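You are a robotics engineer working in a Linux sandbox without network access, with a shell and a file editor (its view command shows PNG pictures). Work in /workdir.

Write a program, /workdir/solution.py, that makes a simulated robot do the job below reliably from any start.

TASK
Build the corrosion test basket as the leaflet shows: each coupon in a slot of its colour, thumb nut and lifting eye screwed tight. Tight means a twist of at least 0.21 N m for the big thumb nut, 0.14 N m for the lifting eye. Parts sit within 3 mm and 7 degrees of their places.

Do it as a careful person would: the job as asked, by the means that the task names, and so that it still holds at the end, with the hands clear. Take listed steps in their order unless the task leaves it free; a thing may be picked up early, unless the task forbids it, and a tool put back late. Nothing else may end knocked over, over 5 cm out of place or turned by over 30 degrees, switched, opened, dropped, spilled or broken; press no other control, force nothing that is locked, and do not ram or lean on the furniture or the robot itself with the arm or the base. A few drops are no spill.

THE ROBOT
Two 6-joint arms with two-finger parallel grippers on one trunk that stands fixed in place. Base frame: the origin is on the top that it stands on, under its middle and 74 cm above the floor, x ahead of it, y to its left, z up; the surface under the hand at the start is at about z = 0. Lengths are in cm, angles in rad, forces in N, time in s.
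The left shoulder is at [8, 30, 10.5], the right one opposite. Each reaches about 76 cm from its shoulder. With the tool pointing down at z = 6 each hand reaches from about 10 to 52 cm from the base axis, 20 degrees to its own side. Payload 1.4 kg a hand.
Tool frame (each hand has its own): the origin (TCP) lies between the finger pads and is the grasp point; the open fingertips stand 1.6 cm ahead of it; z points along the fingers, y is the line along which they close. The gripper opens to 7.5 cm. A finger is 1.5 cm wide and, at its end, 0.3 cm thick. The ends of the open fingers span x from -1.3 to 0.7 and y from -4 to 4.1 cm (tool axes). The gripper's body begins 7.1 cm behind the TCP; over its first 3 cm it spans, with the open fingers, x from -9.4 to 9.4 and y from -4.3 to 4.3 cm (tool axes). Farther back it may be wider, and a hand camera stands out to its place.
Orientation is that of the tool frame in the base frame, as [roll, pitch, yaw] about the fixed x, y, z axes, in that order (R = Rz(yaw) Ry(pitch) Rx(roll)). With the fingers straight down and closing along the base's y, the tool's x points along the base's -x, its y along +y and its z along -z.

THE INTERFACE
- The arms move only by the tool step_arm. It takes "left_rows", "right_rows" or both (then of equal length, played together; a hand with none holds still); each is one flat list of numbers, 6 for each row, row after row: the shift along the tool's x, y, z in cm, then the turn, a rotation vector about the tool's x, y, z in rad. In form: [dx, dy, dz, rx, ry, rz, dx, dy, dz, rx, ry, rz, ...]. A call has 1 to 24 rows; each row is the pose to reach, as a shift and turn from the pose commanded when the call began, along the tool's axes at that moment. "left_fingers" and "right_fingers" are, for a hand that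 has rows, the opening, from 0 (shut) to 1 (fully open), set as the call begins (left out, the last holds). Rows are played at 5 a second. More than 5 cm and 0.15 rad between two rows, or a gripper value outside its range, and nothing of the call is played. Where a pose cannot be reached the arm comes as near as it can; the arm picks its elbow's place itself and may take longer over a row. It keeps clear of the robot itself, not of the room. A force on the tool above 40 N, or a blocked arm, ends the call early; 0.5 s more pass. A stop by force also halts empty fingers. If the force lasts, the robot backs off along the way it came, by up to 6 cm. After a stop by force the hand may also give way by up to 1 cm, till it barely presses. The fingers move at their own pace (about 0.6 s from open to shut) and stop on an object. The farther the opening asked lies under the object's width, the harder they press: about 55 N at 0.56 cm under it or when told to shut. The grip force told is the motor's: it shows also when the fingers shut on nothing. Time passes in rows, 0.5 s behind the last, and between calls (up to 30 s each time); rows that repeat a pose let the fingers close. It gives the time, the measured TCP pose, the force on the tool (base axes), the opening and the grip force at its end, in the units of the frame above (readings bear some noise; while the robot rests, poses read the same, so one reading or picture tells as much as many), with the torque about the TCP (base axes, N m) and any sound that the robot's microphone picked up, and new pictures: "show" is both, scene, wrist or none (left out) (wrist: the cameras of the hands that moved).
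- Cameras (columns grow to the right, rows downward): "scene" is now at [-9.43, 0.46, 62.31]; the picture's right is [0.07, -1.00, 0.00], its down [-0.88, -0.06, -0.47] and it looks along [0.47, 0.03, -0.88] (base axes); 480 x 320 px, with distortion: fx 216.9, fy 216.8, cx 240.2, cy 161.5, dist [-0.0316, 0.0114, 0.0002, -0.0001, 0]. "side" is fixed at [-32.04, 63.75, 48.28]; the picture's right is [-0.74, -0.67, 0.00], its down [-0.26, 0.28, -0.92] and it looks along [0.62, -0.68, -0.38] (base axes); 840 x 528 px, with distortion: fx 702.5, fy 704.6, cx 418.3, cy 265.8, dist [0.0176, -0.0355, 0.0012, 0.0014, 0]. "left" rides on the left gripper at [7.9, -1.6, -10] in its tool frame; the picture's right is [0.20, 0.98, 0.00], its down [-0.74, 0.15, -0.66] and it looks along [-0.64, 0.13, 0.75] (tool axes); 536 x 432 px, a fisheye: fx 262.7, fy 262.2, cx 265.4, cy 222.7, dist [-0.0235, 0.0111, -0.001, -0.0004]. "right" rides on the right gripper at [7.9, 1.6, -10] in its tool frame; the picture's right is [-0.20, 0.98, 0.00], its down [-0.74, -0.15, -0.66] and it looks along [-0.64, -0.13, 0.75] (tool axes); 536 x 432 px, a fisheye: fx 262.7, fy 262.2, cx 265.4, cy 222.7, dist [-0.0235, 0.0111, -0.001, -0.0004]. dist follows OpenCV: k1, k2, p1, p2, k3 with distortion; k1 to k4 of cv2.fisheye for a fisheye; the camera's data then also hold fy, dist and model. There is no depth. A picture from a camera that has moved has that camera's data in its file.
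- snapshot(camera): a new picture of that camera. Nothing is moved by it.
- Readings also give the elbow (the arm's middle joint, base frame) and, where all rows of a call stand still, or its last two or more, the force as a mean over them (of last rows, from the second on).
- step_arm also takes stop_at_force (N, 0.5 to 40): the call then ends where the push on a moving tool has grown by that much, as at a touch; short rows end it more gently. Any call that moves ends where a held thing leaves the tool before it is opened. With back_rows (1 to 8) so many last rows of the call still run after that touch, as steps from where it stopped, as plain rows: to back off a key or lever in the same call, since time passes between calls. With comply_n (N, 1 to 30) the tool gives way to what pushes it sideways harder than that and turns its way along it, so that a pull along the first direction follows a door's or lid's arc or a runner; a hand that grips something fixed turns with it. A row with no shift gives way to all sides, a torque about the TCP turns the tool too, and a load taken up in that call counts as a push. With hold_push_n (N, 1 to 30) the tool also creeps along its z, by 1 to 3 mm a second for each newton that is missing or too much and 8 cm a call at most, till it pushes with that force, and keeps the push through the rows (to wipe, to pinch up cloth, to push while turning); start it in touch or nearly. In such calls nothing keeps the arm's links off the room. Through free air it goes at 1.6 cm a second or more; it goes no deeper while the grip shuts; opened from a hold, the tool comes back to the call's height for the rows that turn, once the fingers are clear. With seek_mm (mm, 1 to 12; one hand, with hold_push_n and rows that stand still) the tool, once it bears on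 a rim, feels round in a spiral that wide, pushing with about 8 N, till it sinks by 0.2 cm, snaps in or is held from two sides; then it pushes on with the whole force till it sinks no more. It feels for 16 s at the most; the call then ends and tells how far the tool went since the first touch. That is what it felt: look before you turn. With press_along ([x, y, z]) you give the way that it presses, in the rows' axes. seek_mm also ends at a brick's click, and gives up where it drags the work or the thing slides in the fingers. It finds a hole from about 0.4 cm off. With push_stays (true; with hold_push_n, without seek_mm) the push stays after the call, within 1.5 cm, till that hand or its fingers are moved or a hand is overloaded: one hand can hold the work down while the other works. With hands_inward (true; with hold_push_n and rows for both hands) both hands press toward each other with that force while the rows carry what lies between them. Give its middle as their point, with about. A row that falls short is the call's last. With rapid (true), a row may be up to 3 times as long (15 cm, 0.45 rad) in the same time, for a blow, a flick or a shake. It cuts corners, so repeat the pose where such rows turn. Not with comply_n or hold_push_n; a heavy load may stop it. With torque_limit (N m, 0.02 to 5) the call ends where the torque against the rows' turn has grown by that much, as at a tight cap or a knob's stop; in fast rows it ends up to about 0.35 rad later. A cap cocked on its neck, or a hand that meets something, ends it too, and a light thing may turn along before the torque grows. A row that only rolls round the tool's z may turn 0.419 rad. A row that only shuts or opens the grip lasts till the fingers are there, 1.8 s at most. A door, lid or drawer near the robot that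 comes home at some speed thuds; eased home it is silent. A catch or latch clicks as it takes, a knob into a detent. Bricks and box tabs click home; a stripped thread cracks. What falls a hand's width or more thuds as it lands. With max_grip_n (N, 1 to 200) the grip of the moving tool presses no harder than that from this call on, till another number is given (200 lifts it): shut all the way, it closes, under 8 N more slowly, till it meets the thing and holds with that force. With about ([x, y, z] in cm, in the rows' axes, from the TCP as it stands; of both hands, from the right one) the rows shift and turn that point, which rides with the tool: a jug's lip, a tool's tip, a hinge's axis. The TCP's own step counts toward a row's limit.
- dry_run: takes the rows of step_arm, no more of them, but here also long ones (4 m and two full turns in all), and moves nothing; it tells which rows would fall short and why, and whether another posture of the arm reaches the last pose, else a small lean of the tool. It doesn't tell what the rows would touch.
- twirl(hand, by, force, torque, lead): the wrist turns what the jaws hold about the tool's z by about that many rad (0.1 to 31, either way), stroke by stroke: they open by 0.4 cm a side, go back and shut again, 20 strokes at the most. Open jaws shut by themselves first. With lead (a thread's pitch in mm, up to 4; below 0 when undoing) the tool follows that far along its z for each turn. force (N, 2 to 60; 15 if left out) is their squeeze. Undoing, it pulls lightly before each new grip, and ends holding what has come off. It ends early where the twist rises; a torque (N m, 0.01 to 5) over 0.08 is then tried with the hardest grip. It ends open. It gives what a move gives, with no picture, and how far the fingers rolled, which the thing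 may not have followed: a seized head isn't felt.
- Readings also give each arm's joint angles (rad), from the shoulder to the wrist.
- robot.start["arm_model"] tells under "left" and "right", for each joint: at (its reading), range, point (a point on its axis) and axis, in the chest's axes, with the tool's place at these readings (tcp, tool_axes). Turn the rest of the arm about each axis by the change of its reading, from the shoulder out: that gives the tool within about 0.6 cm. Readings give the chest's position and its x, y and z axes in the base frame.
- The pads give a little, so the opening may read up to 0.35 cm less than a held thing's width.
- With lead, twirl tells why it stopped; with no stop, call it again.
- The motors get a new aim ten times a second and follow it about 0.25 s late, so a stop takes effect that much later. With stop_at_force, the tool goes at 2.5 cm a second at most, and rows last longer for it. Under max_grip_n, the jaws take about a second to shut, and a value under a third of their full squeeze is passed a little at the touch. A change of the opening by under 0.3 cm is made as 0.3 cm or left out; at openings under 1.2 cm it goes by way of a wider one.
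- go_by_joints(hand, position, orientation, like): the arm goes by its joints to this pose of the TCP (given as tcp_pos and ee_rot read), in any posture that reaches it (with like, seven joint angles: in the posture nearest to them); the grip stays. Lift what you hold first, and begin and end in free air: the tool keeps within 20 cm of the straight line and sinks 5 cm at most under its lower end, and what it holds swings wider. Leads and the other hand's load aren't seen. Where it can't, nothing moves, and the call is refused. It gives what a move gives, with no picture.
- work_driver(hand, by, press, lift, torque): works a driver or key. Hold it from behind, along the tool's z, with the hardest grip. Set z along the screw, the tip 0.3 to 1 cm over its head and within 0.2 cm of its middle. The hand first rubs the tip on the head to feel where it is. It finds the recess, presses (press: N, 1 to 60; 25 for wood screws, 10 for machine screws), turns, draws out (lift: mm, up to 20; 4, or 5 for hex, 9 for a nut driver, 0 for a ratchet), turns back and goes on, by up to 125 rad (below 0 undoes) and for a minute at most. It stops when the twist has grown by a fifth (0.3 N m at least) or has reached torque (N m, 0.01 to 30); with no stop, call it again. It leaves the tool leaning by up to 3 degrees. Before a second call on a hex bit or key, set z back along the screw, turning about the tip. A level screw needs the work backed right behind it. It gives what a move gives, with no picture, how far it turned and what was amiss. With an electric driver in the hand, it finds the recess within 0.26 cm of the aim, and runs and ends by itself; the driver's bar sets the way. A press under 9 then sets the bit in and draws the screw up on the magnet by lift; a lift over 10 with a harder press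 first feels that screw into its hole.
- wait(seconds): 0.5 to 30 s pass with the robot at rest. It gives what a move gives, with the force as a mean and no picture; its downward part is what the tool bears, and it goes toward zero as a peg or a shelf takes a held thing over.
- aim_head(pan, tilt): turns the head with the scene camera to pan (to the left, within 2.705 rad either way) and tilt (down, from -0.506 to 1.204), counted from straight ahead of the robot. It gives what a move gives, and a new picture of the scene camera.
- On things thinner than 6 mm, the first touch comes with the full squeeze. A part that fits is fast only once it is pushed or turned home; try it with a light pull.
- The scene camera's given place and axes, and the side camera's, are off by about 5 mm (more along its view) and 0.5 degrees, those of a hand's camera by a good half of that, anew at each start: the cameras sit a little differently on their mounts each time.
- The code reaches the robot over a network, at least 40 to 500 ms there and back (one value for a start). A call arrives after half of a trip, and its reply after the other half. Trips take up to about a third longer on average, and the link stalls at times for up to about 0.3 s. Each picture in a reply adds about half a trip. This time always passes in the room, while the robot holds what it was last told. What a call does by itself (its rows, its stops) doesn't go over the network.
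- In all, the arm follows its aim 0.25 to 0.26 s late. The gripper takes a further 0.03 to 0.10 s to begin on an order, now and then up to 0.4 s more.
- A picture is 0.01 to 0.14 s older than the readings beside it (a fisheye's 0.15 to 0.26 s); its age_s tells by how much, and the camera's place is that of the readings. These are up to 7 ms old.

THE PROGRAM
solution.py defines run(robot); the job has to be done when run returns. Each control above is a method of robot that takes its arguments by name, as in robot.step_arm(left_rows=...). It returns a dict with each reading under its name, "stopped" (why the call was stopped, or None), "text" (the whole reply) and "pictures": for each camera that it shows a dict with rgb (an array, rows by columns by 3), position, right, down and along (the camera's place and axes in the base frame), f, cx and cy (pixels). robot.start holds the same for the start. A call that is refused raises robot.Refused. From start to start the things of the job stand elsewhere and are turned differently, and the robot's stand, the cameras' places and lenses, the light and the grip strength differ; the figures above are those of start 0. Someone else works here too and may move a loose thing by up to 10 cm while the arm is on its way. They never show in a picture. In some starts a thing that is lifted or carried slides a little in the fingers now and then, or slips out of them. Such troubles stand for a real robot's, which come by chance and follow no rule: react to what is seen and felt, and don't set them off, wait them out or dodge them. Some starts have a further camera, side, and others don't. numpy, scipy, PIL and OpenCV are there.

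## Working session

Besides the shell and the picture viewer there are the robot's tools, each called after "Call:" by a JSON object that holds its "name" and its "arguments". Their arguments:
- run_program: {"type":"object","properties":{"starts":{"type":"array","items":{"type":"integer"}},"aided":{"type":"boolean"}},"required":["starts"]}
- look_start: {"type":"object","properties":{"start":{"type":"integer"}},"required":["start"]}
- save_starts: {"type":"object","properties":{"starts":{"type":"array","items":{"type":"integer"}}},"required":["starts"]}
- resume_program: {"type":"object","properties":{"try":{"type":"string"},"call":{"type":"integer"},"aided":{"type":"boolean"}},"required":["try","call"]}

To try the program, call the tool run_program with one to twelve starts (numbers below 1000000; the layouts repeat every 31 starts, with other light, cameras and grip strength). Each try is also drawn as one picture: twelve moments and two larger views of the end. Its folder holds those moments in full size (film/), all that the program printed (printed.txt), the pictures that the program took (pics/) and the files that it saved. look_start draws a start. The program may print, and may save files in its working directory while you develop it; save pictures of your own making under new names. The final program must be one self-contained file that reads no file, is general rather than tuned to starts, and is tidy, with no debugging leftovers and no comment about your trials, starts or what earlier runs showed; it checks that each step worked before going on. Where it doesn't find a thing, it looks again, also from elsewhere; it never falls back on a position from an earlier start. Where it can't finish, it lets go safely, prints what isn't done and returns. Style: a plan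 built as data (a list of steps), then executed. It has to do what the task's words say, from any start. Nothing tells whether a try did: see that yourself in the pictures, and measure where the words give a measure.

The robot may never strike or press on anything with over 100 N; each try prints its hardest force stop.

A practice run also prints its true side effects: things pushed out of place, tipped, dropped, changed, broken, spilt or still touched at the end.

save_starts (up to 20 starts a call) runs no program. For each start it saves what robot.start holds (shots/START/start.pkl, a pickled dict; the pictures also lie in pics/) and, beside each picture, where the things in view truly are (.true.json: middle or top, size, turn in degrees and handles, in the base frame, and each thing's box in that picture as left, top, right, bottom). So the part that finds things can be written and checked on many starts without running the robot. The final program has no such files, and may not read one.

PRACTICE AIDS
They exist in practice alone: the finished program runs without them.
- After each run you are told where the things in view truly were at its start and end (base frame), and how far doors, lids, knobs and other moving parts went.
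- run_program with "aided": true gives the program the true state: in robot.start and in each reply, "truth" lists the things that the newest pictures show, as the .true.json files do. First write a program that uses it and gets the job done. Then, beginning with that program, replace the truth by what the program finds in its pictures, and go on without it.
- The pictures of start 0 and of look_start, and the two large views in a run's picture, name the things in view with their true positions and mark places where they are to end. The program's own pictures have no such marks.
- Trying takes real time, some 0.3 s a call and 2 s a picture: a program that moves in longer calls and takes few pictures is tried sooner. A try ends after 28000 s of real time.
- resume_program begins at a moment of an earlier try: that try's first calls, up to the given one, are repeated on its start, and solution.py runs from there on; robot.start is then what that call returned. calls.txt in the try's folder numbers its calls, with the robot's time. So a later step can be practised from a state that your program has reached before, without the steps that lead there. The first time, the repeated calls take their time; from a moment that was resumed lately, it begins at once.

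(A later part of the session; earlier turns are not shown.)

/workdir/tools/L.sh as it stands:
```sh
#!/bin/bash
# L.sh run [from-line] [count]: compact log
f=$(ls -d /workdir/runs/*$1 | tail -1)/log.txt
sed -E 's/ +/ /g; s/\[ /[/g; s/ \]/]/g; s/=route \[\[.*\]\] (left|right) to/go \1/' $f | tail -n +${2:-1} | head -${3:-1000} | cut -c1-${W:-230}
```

```bash
cd /workdir; for r in 025_start7 026_start11 026_start25 029_start74 029_start75 029_start80; do echo "== $r"; W=210 tools/L.sh $r 1 5000 | grep -a -v "fit[0-9]" | grep -a -B2 "would meet\|arm was blocked\|leant on" | grep -a -v "^--" | head -8; done; cat dev/harness.py | head -60
```

```text
== 025_start7
[39 81.7] ...go right [18.34 19.52 6.45] lean 25
[43 95.4] ...=see True right carrier est [19. 19.74 0.03] yaw 110.5 tilt 0.1 TRUE [18.4, 19.9, 1.8] z0 0.0 yaw 110.0 tilt 0
[44 96.7] ! step_arm None | right hand out of reach, approached as far as the arm can: row 1 (row 1: the arm would meet the other arm; short by 1.8 cm and 0.052 rad)
[45 97.5] ! step_arm None | right hand out of reach, approached as far as the arm can: row 1 (row 1: the arm would meet the other arm; short by 2.4 cm and 0.087 rad)
[46 98.4] ! step_arm None | right hand out of reach, approached as far as the arm can: row 1 (row 1: the arm would meet the other arm; short by 1.8 cm and 0.07 rad)
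[46 98.4] ...=settle None miss [0.94 -0.85 0.31] rot [-1.39 0.92 1.29] droop [17 14 -19 -16 22 24]
[47 99.2] ! step_arm None | right hand out of reach, approached as far as the arm can: row 1 (row 1: the arm would meet the other arm; short by 2.0 cm and 0.035 rad)
[48 100.1] ! step_arm None | right hand out of reach, approached as far as the arm can: row 1 (row 1: the arm would meet the other arm; short by 1.2 cm and 0.052 rad)
== 026_start11
[151 329.1] ...go right [13.2 -11. 6.92] lean 30
[155 341.6] ...=see True right sleeve est [14.54 -10.23 0.01] yaw -0.0 tilt 0.0 TRUE [14.2, -10.5, 2.0] z0 0.0 yaw 99.0 tilt 0
[156 342.9] ! step_arm None | right hand out of reach, approached as far as the arm can: row 2 (row 2: the arm would meet the robot's body; short by 0.6 cm and 0.0 rad)
== 026_start25
[66 126.4] ...go left [17.71 -14.67 6.76] lean 30
[69 137.8] ...=see True left sleeve est [18.41 -14.63 0.03] yaw -0.0 tilt 0.0 TRUE [18.3, -14.5, 2.0] z0 0.0 yaw 155.0 tilt 0
[70 139.4] ! step_arm None | left hand out of reach, approached as far as the arm can: row 3 (row 3: the arm would meet the robot's body; short by 0.7 cm and 0.0 rad)
== 029_start74
[421 856.2] ..pick eye grip(2.0 right w3.1 lean 80/80 to foot)
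[421 856.2] ...go right [9.48 -13.9 4.73] lean 23
[423 864.3] ! step_arm None | right hand out of reach, approached as far as the arm can: row 6 (row 6: the arm would meet the robot's body; short by 0.8 cm and 0.0 rad)
[429 881.3] ...go left [9.82 -13.77 4.84] lean 3
[433 896.0] ...=see True left eye est [12.38 -13.42 1.31] yaw -74.0 tilt 103.0 TRUE [9.8, -13.7, 0.8] z0 -0.7 yaw -70.0 tilt 104
[434 897.2] ! step_arm None | left hand out of reach, approached as far as the arm can: row 1 (row 1: the arm would meet the robot's body; short by 0.5 cm and 0.017 rad)
[437 900.4] ..pick eye grip(1.8 left w3.1 lean 90/90 to foot)
[437 900.4] ...go left [9.26 -14.32 4.69] lean 13
== 029_start75
[359 700.8] ...go left [15.51 -17.16 4.2] lean 20
[363 713.3] ...=see True left nut est [15.91 -17.63 0.62] yaw -0.0 tilt 0.0 TRUE [15.2, -18.0, 0.7] z0 0.0 yaw -34.0 tilt 0
[365 716.5] ! step_arm None | left hand out of reach, approached as far as the arm can: row 2 (row 2: the arm would meet the robot's body; short by 0.5 cm and 0.017 rad)
[370 721.8] ...=see True left nut est [15.89 -17.65 0.63] yaw -0.0 tilt 0.0 TRUE [15.2, -18.0, 0.7] z0 0.0 yaw -34.0 tilt 0
[371 724.4] ...=settle None miss [-0.2 0.06 -0.45] rot [0.64 0.62 0.26] droop [0 0 0 0 0 0]
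[374 729.4] ! step_arm None | left hand out of reach, approached as far as the arm can: row 2 (row 2: the arm would meet the robot's body; short by 0.5 cm and 0.017 rad)
== 029_start80
[69 186.4] .....=see True right foot est [13.66 6.14 0.13] yaw -130.8 tilt 0.3 TRUE [12.1, 5.8, 7.4] z0 0.0 yaw -132.0 tilt 0
[69 186.4] ...go left [13.28 6.43 19.59] lean 25
[71 196.9] ! step_arm None | left hand out of reach, approached as far as the arm can: row 16 (row 16: the arm would meet the other arm; short by 1.8 cm and 0.122 rad) / the left forearm leant on something, up 
[71 196.9] ..put_down carrier
[71 196.9] ...go right [8.27 -61.97 24.86] lean 28
[72 198.0] ! step_arm None | right hand out of reach, approached as far as the arm can: row 1 (row 1: the arm would meet the other arm; short by 0.9 cm and 0.017 rad)
[72 198.0] ..put_down carrier
[72 198.0] ...go right [8.27 -61.97 24.86] lean 28


# ======== development harness (not part of the final program) ========
import os, pickle, time, traceback, sys
from PIL import Image
np.set_printoptions(precision=2, suppress=True, linewidth=170)
class Dev:
    calls = 0; t = 0; truth = {}; n = 0; logf = None; reply = None
def log(*a):
    if Dev.logf is None: Dev.logf = open('log.txt', 'w')
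    print(f'[{Dev.calls:4d} {Dev.t:6.1f}]', *a, file=Dev.logf, flush=True)
def tw(T): return twist(T) * [1, 1, 1, 57.3, 57.3, 57.3]
class Wrapped:
    def __init__(s, robot): s.r = robot; s.start = robot.start; s.Refused = robot.Refused; s.note(robot.start)
    def note(s, r):
        Dev.t = r.get('time_s', Dev.t); Dev.reply = r
        for t in r.get('truth') or []: Dev.truth.setdefault(t['name'], []); 
        if r.get('truth'):
            for n in {t['name'] for t in r['truth']}: Dev.truth[n] = [t for t in r['truth'] if t['name'] == n]
    def __getattr__(s, name):
        def call(**kw):
            r = getattr(s.r, name)(**kw); Dev.calls += 1; s.note(r)
            extra = [l for l in r['text'].split('\n') if not any(l.startswith(p) for p in ('time_s', 'left_', 'right_', 'chest', 'head', 'left joints', 'right joints', 'pictures', 'truth'))]
            if r.get('stopped') or (extra and name != 'snapshot'): log('  !', name, r.get('stopped'), '|', ' / '.join(extra)[:500])
            return r
        return call
_fit = fit
def fit(view, model, guess, spread, screens=(), *a, **k):
    f = _fit(view, model, guess, spread, screens, *a, **k)
    who = sys._getframe(1); label = who.f_code.co_name + '_' + str(who.f_locals.get('name') or getattr(who.f_locals.get('thing'), 'name', '')).replace(' ', '')
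    Dev.n += 1
    log(f'  fit{Dev.n} {label} share {f.share:.2f} n {f.count} moved', tw(inv(guess) @ f.pose))
    try:
        e = placed(inv(view.pose) @ f.pose, visible_edges(view, model, f.pose, screens))
        uv, _, off, h = find_edges(view, e, 1.5)
        lo = np.maximum(uv.min(0) - 20, 0).astype(int); hi = np.minimum(uv.max(0) + 20, view.rgb.shape[1::-1]).astype(int)
        sc = min(8, 520 / max(hi - lo))
        im = cv2.resize(view.rgb[lo[1]:hi[1], lo[0]:hi[0]].astype(np.uint8), None, fx=sc, fy=sc, interpolation=cv2.INTER_CUBIC)
        for p, ok in zip(uv, (h > 5) & (abs(off) < .6)):
            q = (p - lo + .5) * sc - .5
            cv2.circle(im, (int(q[0] * 16), int(q[1] * 16)), 18, (0, 255, 0) if ok else (255, 0, 255), -1, cv2.LINE_AA, 4)
        cv2.putText(im, f'{Dev.n} {label}', (3, 14), 0, .5, (255, 255, 0), 1)
        os.makedirs('fits', exist_ok=True); Image.fromarray(im).save(f'fits/{Dev.n:03d}.jpg', quality=88)
    except Exception as ex: log('  no overlay', ex)
    return f
class _P(pickle.Pickler):
    def persistent_id(s, o): return 'robot' if isinstance(o, Wrapped) else None
def dump(obj, path):
    class P(pickle.Pickler):
        def reducer_override(s, o):
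            if isinstance(o, type) or type(o).__name__ == 'function':
                if globals().get(o.__name__) is o and o.__module__ == __name__: return (getattr, (_NS, o.__name__))
            return NotImplemented
        def persistent_id(s, o): return 'robot' if isinstance(o, Wrapped) else 'ns' if o is _NS else None
    with open(path, 'wb') as f: P(f).dump((obj, Dev.calls))
def save_state(obj, tag=''):
    os.makedirs('states', exist_ok=True); dump(obj, f'states/{Dev.calls}.pkl'); log('STATE', Dev.calls, tag)
class _NSC:
    def __getattr__(s, n): return globals()[n]
_NS = _NSC()
```

```bash
cd /workdir && ls && ls src dev tools && wc -l src/*.py && cat tools/build.sh && cat tools/ed.py
```

```text
dev
pics
runs
scratch
shots
solution.py
src
start0
tools
dev:
ba.py
ba2.py
base.py
c1.py
d0.py
d1.py
d2.py
d3.py
d4.py
d5.py
e1.py
e2.py
e3.py
e4.py
e5.py
e6.py
e7.py
e8.py
harness.py
lib.py
map.py
off.py
p1.py
p2.py
p3.py
p4.py
p5.py
r1.py
r2.py
r3.py
r4.py
res.py
s1.py
s2.py
s3.py
slip.py
t1.py
t2.py
t3.py
t4.py
trace.py
v1.py
viz.py
x.py

src:
a_geom.py
b_kin.py
c_vision.py
d_fit.py
e1_parts.py
e2_survey.py
e3_fallen.py
f_arm.py
g_bench.py
h_plan.py
i_sight.py
j_skills.py
k_job.py

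tools:
L.sh
S.sh
build.sh
cam.py
ed.py
enters.py
fits.py
inhand.py
jumps.py
kin.py
mont.py
rect.py
tab.py
    79 src/a_geom.py
    83 src/b_kin.py
   162 src/c_vision.py
    65 src/d_fit.py
   276 src/e1_parts.py
   125 src/e2_survey.py
    76 src/e3_fallen.py
   201 src/f_arm.py
   173 src/g_bench.py
   329 src/h_plan.py
   209 src/i_sight.py
   408 src/j_skills.py
    45 src/k_job.py
  2231 total
#!/bin/bash
# build.sh [dev files...]
cd /workdir; cat src/*.py > solution.py
if [ $# -gt 0 ]; then cat dev/harness.py "$@" >> solution.py; fi
python3 -c "import ast;ast.parse(open('/workdir/solution.py').read())"
def ed(name, *pairs):
    import glob
    p = glob.glob(f'/workdir/src/{name}*.py')[0] if '/' not in name else name; s = open(p).read()
    for a, b in zip(pairs[::2], pairs[1::2]):
        assert s.count(a) == 1, (name, s.count(a), a)
        s = s.replace(a, b)
    open(p, 'w').write(s)
def cut(name, a, b, new):
    import glob
    p = glob.glob(f'/workdir/src/{name}*.py')[0] if '/' not in name else name; s = open(p).read()
    i = s.index(a); j = s.index(b, i + 1) if b else len(s)
    open(p, 'w').write(s[:i] + new + s[j:])
```

```bash
cd /workdir && cat src/a_geom.py src/b_kin.py src/c_vision.py src/d_fit.py
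```

```text
import cv2
import numpy as np
from scipy.spatial import ConvexHull
from scipy.spatial.transform import Rotation

# ---------------------------------------------------------------- geometry
# Lengths are in cm, angles in rad; a pose is a 4 x 4 matrix.

PI = np.pi
DEG = PI / 180
UP = np.array([0.0, 0.0, 1.0])


def pose(xyz=(0, 0, 0), rotvec=(0, 0, 0)):
    T = np.eye(4)
    T[:3, :3] = cv2.Rodrigues(np.array(rotvec, float))[0]
    T[:3, 3] = xyz
    return T


def at(x, y, z=0.0, yaw=0.0):
    return pose((x, y, z), (0, 0, yaw))


def inv(T):
    out = np.eye(4)
    out[:3, :3] = T[:3, :3].T
    out[:3, 3] = -T[:3, :3].T @ T[:3, 3]
    return out


def apply(T, points):
    return np.asarray(points, float) @ T[:3, :3].T + T[:3, 3]


def twist(T):
    """Shift and rotation vector of a pose; the inverse of pose()."""
    return np.r_[T[:3, 3], Rotation.from_matrix(T[:3, :3]).as_rotvec()]


def moved(T, shift):
    return pose(shift) @ T


def between(A, B, share):
    step = twist(inv(A) @ B) * share
    return A @ pose(step[:3], step[3:])


def yaw_of(T):
    return np.arctan2(T[1, 0], T[0, 0])


def tilt_of(T):
    return np.arccos(np.clip(T[2, 2], -1, 1))


def wrap(angle, period=2 * PI):
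    return (angle + period / 2) % period - period / 2


def polar(radius, angle, z=0.0):
    return np.array([radius * np.cos(angle), radius * np.sin(angle), z])


def norm(v):
    return float(np.linalg.norm(v))


def end_for_end(height):
    """The turn that swaps the ends of something upright."""
    return pose(height * UP, (0, PI, 0))


def tool(xyz, yaw, lean=0.0):
    """Tool pose with its camera looking toward yaw and its fingers leaning that way from straight down."""
    return at(*xyz, yaw) @ pose(rotvec=(0, PI - lean, 0))


# ---------------------------------------------------------------- the arms' build
# Joint angles here: turn, shoulder, elbow, wrist pitch, wrist swing, roll.

SHOULDERS = {"left": np.array([6.0, 30.0, 10.5]), "right": np.array([6.0, -30.0, 10.5])}
UPPER_ARM, FOREARM, FOREARM_BEND, WRIST = 26.4, np.hypot(24.5, 6.0), np.arctan2(6.0, 24.5), 7.4
WRIST_TO_TCP = np.array([4.4, 0.0, 16.63])
POINT_DOWN = np.diag([-1.0, 1.0, -1.0])
JOINT_LOW = np.array([-2.4, -1.0, 0.5, -1.536, -1.45, -2.059])
JOINT_HIGH = np.array([2.4, 2.0, 3.0, 1.536, 1.45, 2.059])
JOINT_LEVERS = np.array([45, 45, 40, 25, 20, 14])


def forward(side, q):
    """Tool pose of joint angles q, or a stack of poses of a stack of angles."""
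    turn, shoulder, elbow, wrist, swing, roll = np.asarray(q, float).T
    pitch = shoulder + elbow + wrist - PI
    fore = shoulder + elbow - FOREARM_BEND
    out = 2 + UPPER_ARM * np.sin(shoulder) + FOREARM * np.sin(fore) - WRIST * np.sin(pitch)
    up = UPPER_ARM * np.cos(shoulder) + FOREARM * np.cos(fore) - WRIST * np.cos(pitch)
    R = Rotation.from_euler("ZYX", np.stack([turn, pitch, swing], -1)).as_matrix()
    R = R @ Rotation.from_rotvec(roll[..., None] * UP).as_matrix() @ POINT_DOWN
    T = np.zeros(R.shape[:-2] + (4, 4))
    T[..., :3, :3], T[..., 3, 3] = R, 1
    T[..., :3, 3] = SHOULDERS[side] + np.stack([out * np.cos(turn), out * np.sin(turn), up], -1) + R @ WRIST_TO_TCP
    return T


def inverse(side, T):
    """Joint angles of a tool pose or a stack of them, limits aside. Beyond its length the arm is stretched out."""
    x, y, z = np.moveaxis(T[..., :3, 3] - T[..., :3, :3] @ WRIST_TO_TCP - SHOULDERS[side], -1, 0)
    turn = np.arctan2(y, x)
    M, c, s = T[..., :3, :3] @ POINT_DOWN, np.cos(turn)[..., None], np.sin(turn)[..., None]
    ahead, aside = c * M[..., 0, :] + s * M[..., 1, :], c * M[..., 1, :] - s * M[..., 0, :]
    pitch, roll = np.arctan2(ahead[..., 2], M[..., 2, 2]), np.arctan2(aside[..., 0], aside[..., 1])
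    swing = np.arcsin(np.clip(-aside[..., 2], -1, 1))
    out, up = np.hypot(x, y) - 2 + WRIST * np.sin(pitch), z + WRIST * np.cos(pitch)
    span = np.hypot(out, up)
    corner = lambda a, b, opposite: np.arccos(np.clip((a * a + b * b - opposite ** 2) / (2 * a * b), -1, 1))
    shoulder = np.arctan2(out, up) - corner(UPPER_ARM, span, FOREARM)
    elbow = PI + FOREARM_BEND - corner(UPPER_ARM, FOREARM, span)
    return np.stack([turn, shoulder, elbow, PI + pitch - shoulder - elbow, swing, roll], -1)


def heading(side, place):
    """The direction from a shoulder to a place."""
    return np.arctan2(place[1] - SHOULDERS[side][1], place[0] - SHOULDERS[side][0])


def gravity_torques(q):
    """Rough weight moments (N m) about the shoulder, the elbow and the wrist."""
    upper = UPPER_ARM * np.sin(q[..., 1])
    fore = FOREARM * np.sin(q[..., 1] + q[..., 2] - FOREARM_BEND)
    hand = 10 * np.sin(q[..., 1] + q[..., 2] + q[..., 3])
    return 0.098 * np.stack([3.2 * upper + 1.95 * fore + hand, 1.95 * fore + hand, hand], -1)


# One finger, with y counted from its pad: the outline that its camera sees, its convex pieces, and balls that fill it.
FINGER_OUTLINE = np.array([[0.647, 2.097, -4.467], [0.648, 0.753, -1.238], [0.654, 0.271, 1.449],
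                           [0.616, 0.02, 1.51], [-0.588, -0.033, 1.341], [-4.179, 0.164, -2.624]])
FINGER_KNEE = [(0.68, 0.05, -1.3), (0.68, 0.78, -1.3), (-3.1, 0.05, -1.3), (-3.1, 0.6, -1.3)]
FINGER_PIECES = [FINGER_KNEE + [(0.68, 0, 1.55), (-0.5, 0, 1.55), (0.68, 0.28, 1.55), (-0.5, 0.28, 1.55)],
                 FINGER_KNEE + [(0.9, 0.3, -7.2), (0.8, 2.9, -6), (0.9, 2.8, -7.2), (-9, 0.3, -6), (-9, 1.5, -6)]]
FINGER_BALLS = np.array(
    [(0.5, 0.14, 1.42, 0.18), (-0.3, 0.14, 1.42, 0.18), (0.4, 0.22, 0.7, 0.26), (-0.9, 0.22, 0.7, 0.24)]
    + [(x, 0.28, -0.1, 0.3) for x in (0.4, -0.6, -1.6)] + [(x, 0.38, -1.2, 0.4) for x in (0.3, -0.6, -1.6, -2.6)]
    + [(x, 0.6, -2.3, 0.6) for x in (0.1, -1.1, -2.3, -3.4)] + [(x, 0.9, -3.7, 0.85) for x in (-0.1, -1.7, -3.3, -4.8)]
    + [(x, 1.35, -5.6, 1.3) for x in (-0.5, -2.5, -4.5)] + [(x, 0.9, -5.5, 0.9) for x in (-6.4, -8, -9.6)])
# The rail, the motors, the camera's stalk and the camera of the right hand.
BODY_BALLS = np.array(
    [(x, y, -8.3, 1.25) for x in (-0.4, -2.6, -5.4, -8.2) for y in (-3.8, -1.9, 0, 1.9, 3.8)]
    + [(-4.4, 0, z, 3.3) for z in (-11.5, -14.5, -17.5)] + [(-4.4, 0, -22, 4.5)]
    + [(x, 0.6 + 0.12 * x, -12.4 + 0.12 * x, 0.7) for x in (-0.5, 1, 2.5, 4, 5.5)] + [(8.6, 1.75, -10.9, 1.9)])


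def finger_balls(gap):
    finger = FINGER_BALLS + [0, gap / 2, 0, 0]
    return np.r_[finger, finger * [1, -1, 1, 1]]


def hand_balls(side, gap):
    return np.r_[finger_balls(gap), BODY_BALLS * [1, 1 if side == "right" else -1, 1, 1]]


# ---------------------------------------------------------------- pictures

GREY, RED, BLUE = (1 / 3, 1 / 3, 1 / 3), (1, 0, 0), (0, 0, 1)


class View:
    """A picture with its lens and the camera's pose in the base frame."""

    def __init__(self, picture):
        self.rgb = np.asarray(picture["rgb"], np.float32)
        self.focal = np.array([picture["f"], picture.get("fy", picture["f"])])
        self.centre = np.array([picture["cx"], picture["cy"]])
        self.fisheye = picture.get("model") == "fisheye"
        self.k = np.array(picture.get("dist", [0] * 5), float)
        self.pose = np.eye(4)
        axes = np.stack([picture[name] for name in ("right", "down", "along")], 1)
        self.pose[:3, :3] = Rotation.from_matrix(axes).as_matrix()
        self.pose[:3, 3] = picture["position"]

    def pixels(self, points):
        """Pixels of points given in the camera's axes."""
        xy, z, k = points[..., :2], points[..., 2], self.k
        r = np.maximum(np.linalg.norm(xy, axis=-1), 1e-9)
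        if self.fisheye:
            a = np.arctan2(r, z)
            a2 = a * a
            bent = a * (1 + a2 * (k[0] + a2 * (k[1] + a2 * (k[2] + a2 * k[3]))))
        else:
            a = np.minimum(r / np.maximum(z, 1e-3), 3)
            bent = a * (1 + a * a * (k[0] + a * a * k[1]))
        return xy * (bent / r)[..., None] * self.focal + self.centre

    def project(self, points):
        return self.pixels(apply(inv(self.pose), points))

    def inside(self, uv, border=3):
        rows, cols = self.rgb.shape[:2]
        ok = (uv[..., 0] > border) & (uv[..., 0] < cols - 1 - border)
        ok &= (uv[..., 1] > border) & (uv[..., 1] < rows - 1 - border)
        if self.fisheye:
            ok &= np.linalg.norm(uv - self.centre, axis=-1) < 1.02 * self.focal[0] - border
        return ok

    def sample(self, uv):
        uv = uv.astype(np.float32)
        flat = uv if uv.ndim == 3 else uv[None]
        got = cv2.remap(self.rgb, flat[..., 0], flat[..., 1], cv2.INTER_CUBIC, borderMode=cv2.BORDER_REPLICATE)
        return got if uv.ndim == 3 else got[0]


# An edge is a row: its point, its direction (the shape lies to the left, as the camera sees it),
# the colour mix in which the shape is the brighter side, and 1 where either side may be brighter.

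def edge_rows(points, directions, mix):
    either = mix is None
    return np.c_[points, directions, np.tile([*(GREY if either else mix), either], (len(points), 1))]


def dark(mix):
    return tuple(-m for m in mix)


def ring(centre, radius, mix=None, count=24, span=(0, 2 * PI)):
    a = span[0] + (np.arange(count) + 0.5) / count * (span[1] - span[0])
    c, s, o = np.cos(a), np.sin(a), np.zeros(count)
    return edge_rows(np.asarray(centre) + radius * np.c_[c, s, o], np.c_[-s, c, o], mix)


def line(a, b, mix=None, count=6, trim=0.12):
    a, b = np.asarray(a, float), np.asarray(b, float)
    length = norm(b - a)
    along = np.linspace(trim, length - trim, count) if count > 1 else np.array([length / 2])
    way = (b - a) / length
    return edge_rows(a + along[:, None] * way, np.tile(way, (count, 1)), mix)


def flanks(eye, centre, radius, low, high, mix=None, count=8):
    """The two outlines of an upright cylinder seen from eye."""
    to_eye = eye[:2] - centre[:2]
    if norm(to_eye) < 1.3 * radius:
        return np.zeros((0, 10))
    facing, half = np.arctan2(to_eye[1], to_eye[0]), np.arccos(radius / norm(to_eye))
    right, left = (np.r_[centre[:2], 0] + polar(radius, facing + s * half) for s in (1, -1))
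    return np.r_[line(right + low * UP, right + high * UP, mix, count),
                 line(left + high * UP, left + low * UP, mix, count)]


def near_arc(eye, centre, radius, mix=None, count=16, share=0.9, far=False):
    """The part of a level circle that faces the eye (or faces away)."""
    to_eye = eye[:2] - np.asarray(centre)[:2]
    if norm(to_eye) < 1.15 * radius:
        return ring(centre, radius, mix, count) if far else np.zeros((0, 10))
    facing, half = np.arctan2(to_eye[1], to_eye[0]), np.arccos(radius / norm(to_eye))
    if far:
        facing, half = facing + PI, PI - half
    return ring(centre, radius, mix, count, (facing - share * half, facing + share * half))


def placed(T, edges):
    out = edges.copy()
    out[:, :3] = apply(T, edges[:, :3])
    out[:, 3:6] = edges[:, 3:6] @ T[:3, :3].T
    return out


# A solid is convex: rows (normal, offset) of the planes that bound it.

def prism(radius, low, high, x=0.0, y=0.0, sides=16):
    normals = np.array([polar(1, 2 * PI * i / sides) for i in range(sides)])
    return np.r_[np.c_[normals, normals @ [x, y, 0] + radius], [[0, 0, 1, high], [0, 0, -1, -low]]]


def block(low, high):
    return np.r_[np.c_[np.eye(3), high], np.c_[-np.eye(3), -np.asarray(low, float)]]


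def solid_at(T, solid):
    normals = solid[:, :3] @ T[:3, :3].T
    return np.c_[normals, solid[:, 3] + normals @ T[:3, 3]]


def hidden(eye, points, solids, margin):
    """Which points lie behind one of the solids, each grown by margin."""
    rays, out = points - eye, np.zeros(len(points), bool)
    for solid in solids:
        slope = rays @ solid[:, :3].T
        slope[np.abs(slope) < 1e-9] = 1e-9
        hit = (solid[:, 3] + margin - solid[:, :3] @ eye) / slope
        enter = np.where(slope < 0, hit, 0).max(1)
        leave = np.where(slope > 0, hit, 1).min(1)
        out |= np.maximum(enter, 0) < np.minimum(leave, 1)
    return out


GLOW = 0.13  # pixels by which the bright side of an edge spreads
SLOPE_KERNEL = np.array([[-0.03, -0.14, -0.33, -0.30, 0, 0.30, 0.33, 0.14, 0.03]], np.float32)


def find_edges(view, edges, reach):
    """Looks across each edge (in camera axes) for a step in the picture.

    Returns the edge's pixel, its outward normal, the step's offset along that normal, and the step's height."""
    uv = view.pixels(edges[:, :3])
    along = view.pixels(edges[:, :3] + 0.01 * edges[:, 3:6]) - uv
    along /= np.maximum(np.linalg.norm(along, axis=1, keepdims=True), 1e-9)
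    normal = np.c_[-along[:, 1], along[:, 0]]
    offsets = np.arange(-np.ceil(reach) - 2.5, np.ceil(reach) + 2.6, 0.5)
    across = uv[:, None] + offsets[:, None] * normal[:, None]
    colours = sum(view.sample(across + side * along[:, None]) for side in (-0.8, 0, 0.8)) / 3
    slopes = -cv2.filter2D(colours, -1, SLOPE_KERNEL, borderType=cv2.BORDER_REPLICATE)
    height = np.where(edges[:, 9:] > 0, np.sqrt((slopes ** 2).mean(2)), np.einsum("nkc,nc->nk", slopes, edges[:, 6:9]))
    left, middle, right = height[:, :-2], height[:, 1:-1], height[:, 2:]
    offsets = offsets[1:-1]
    merit = np.where((middle >= left) & (middle > right) & (np.abs(offsets) <= reach), np.maximum(middle, 0), 0)
    merit = np.sqrt(merit) * np.exp(-0.5 * (offsets / reach) ** 2)
    rows, best = np.arange(len(uv)), merit.argmax(1)
    a, b, c = left[rows, best], middle[rows, best], right[rows, best]
    offset = offsets[best] + 0.25 * np.clip((c - a) / np.maximum(2 * b - a - c, 1e-6), -1, 1)
    offset -= GLOW * np.sign(slopes[rows, best + 1].sum(1))
    return uv, normal, offset, np.where((merit[rows, best] > 0) & view.inside(uv), b, 0)


def visible_edges(view, model, T, screens):
    """The model's edges at pose T that no screen (a solid in the base frame) hides, in the model's own axes."""
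    edges = model(apply(inv(T), view.pose[:3, 3]))
    points = apply(T, edges[:, :3])
    return edges[view.inside(view.project(points)) & ~hidden(view.pose[:3, 3], points, screens, 0.12)]


def search(view, model, guesses, span, step, screens=(), plane=np.eye(3)[:2]):
    """Slides the model from each guess over a grid in the plane of two axes. Returns the pose where most edges match."""
    smooth = cv2.GaussianBlur(view.rgb, (0, 0), 1.3)
    slope_u, slope_v = (cv2.Sobel(smooth, -1, *order, scale=1 / 8) for order in ((1, 0), (0, 1)))
    grid = np.arange(-round(span / step), round(span / step) + 1) * step
    shifts = np.array([(x, y) for x in grid for y in grid if np.hypot(x, y) <= span + step / 2]) @ plane
    to_camera, best = inv(view.pose), (guesses[0], 0.0)
    for guess in guesses:
        edges = placed(to_camera @ guess, visible_edges(view, model, guess, screens))
        if len(edges) < 8:
            continue
        points = edges[:, :3] + (shifts @ to_camera[:3, :3].T)[:, None]
        uv = view.pixels(points)
        along = view.pixels(edges[:, :3] + 0.01 * edges[:, 3:6]) - view.pixels(edges[:, :3])
        along /= np.maximum(np.linalg.norm(along, axis=1, keepdims=True), 1e-9)
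        u, v = uv[..., 0].astype(np.float32), uv[..., 1].astype(np.float32)
        du, dv = cv2.remap(slope_u, u, v, cv2.INTER_LINEAR), cv2.remap(slope_v, u, v, cv2.INTER_LINEAR)
        inward = du * along[:, 1:] - dv * along[:, :1]
        askew = np.sqrt(((du * along[:, :1] + dv * along[:, 1:]) ** 2).mean(2))
        height = np.where(edges[:, 9] > 0, np.sqrt((inward ** 2).mean(2)), (inward * edges[:, 6:9]).sum(2))
        score = (height / (np.abs(height) + 2 * askew + 3) * view.inside(uv)).sum(1)
        if score.max() > best[1]:
            best = moved(guess, shifts[score.argmax()]), score.max()
    return best[0]


class Fit:
    """A model's pose after fitting, how well the picture fixes it, and the share of its edges that were found."""

    def __init__(self, T, information, share, count):
        self.pose, self.information, self.share, self.count = T, information, share, count


def fit(view, model, guess, spread, screens=(), reaches=(4, 3, 2, 1.5, 1.5), least_step=5.0, prior=None):
    """Moves the model onto the picture's edges; spread is how far it may lie off the prior, in its own axes."""
    T, to_camera = guess, inv(view.pose)
    prior = guess if prior is None else prior
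    stiffness = np.diag(1 / np.square(spread))
    for reach in reaches:
        edges = visible_edges(view, model, T, screens)
        if len(edges) < 6:
            return Fit(T, np.zeros((6, 6)), 0.0, 0)
        uv, normal, offset, height = find_edges(view, placed(to_camera @ T, edges), reach)
        nudged = [apply(to_camera @ T @ pose(d[:3], d[3:]), edges[:, :3]) for d in np.eye(6) * 1e-4]
        J = np.stack([((view.pixels(p) - uv) * normal).sum(1) for p in nudged], 1) / 1e-4
        trust = np.where(height > least_step, height / (height + 3 * least_step), 0) / 0.35 ** 2
        pull = stiffness @ twist(inv(T) @ prior)
        d, scale = np.zeros(6), reach / 2
        for _ in range(5):
            weight = trust / (1 + ((offset - J @ d) / scale) ** 2) ** 2
            information = J.T @ (weight[:, None] * J)
            d = np.linalg.solve(information + stiffness, J.T @ (weight * offset) + pull)
            scale = max(0.85 * scale, reach / 3)
        T = T @ pose(d[:3], d[3:])
    found = (trust > 0) & (np.abs(offset - J @ d) < 0.6)
    return Fit(T, information, float(found.mean()), int(found.sum()))
```

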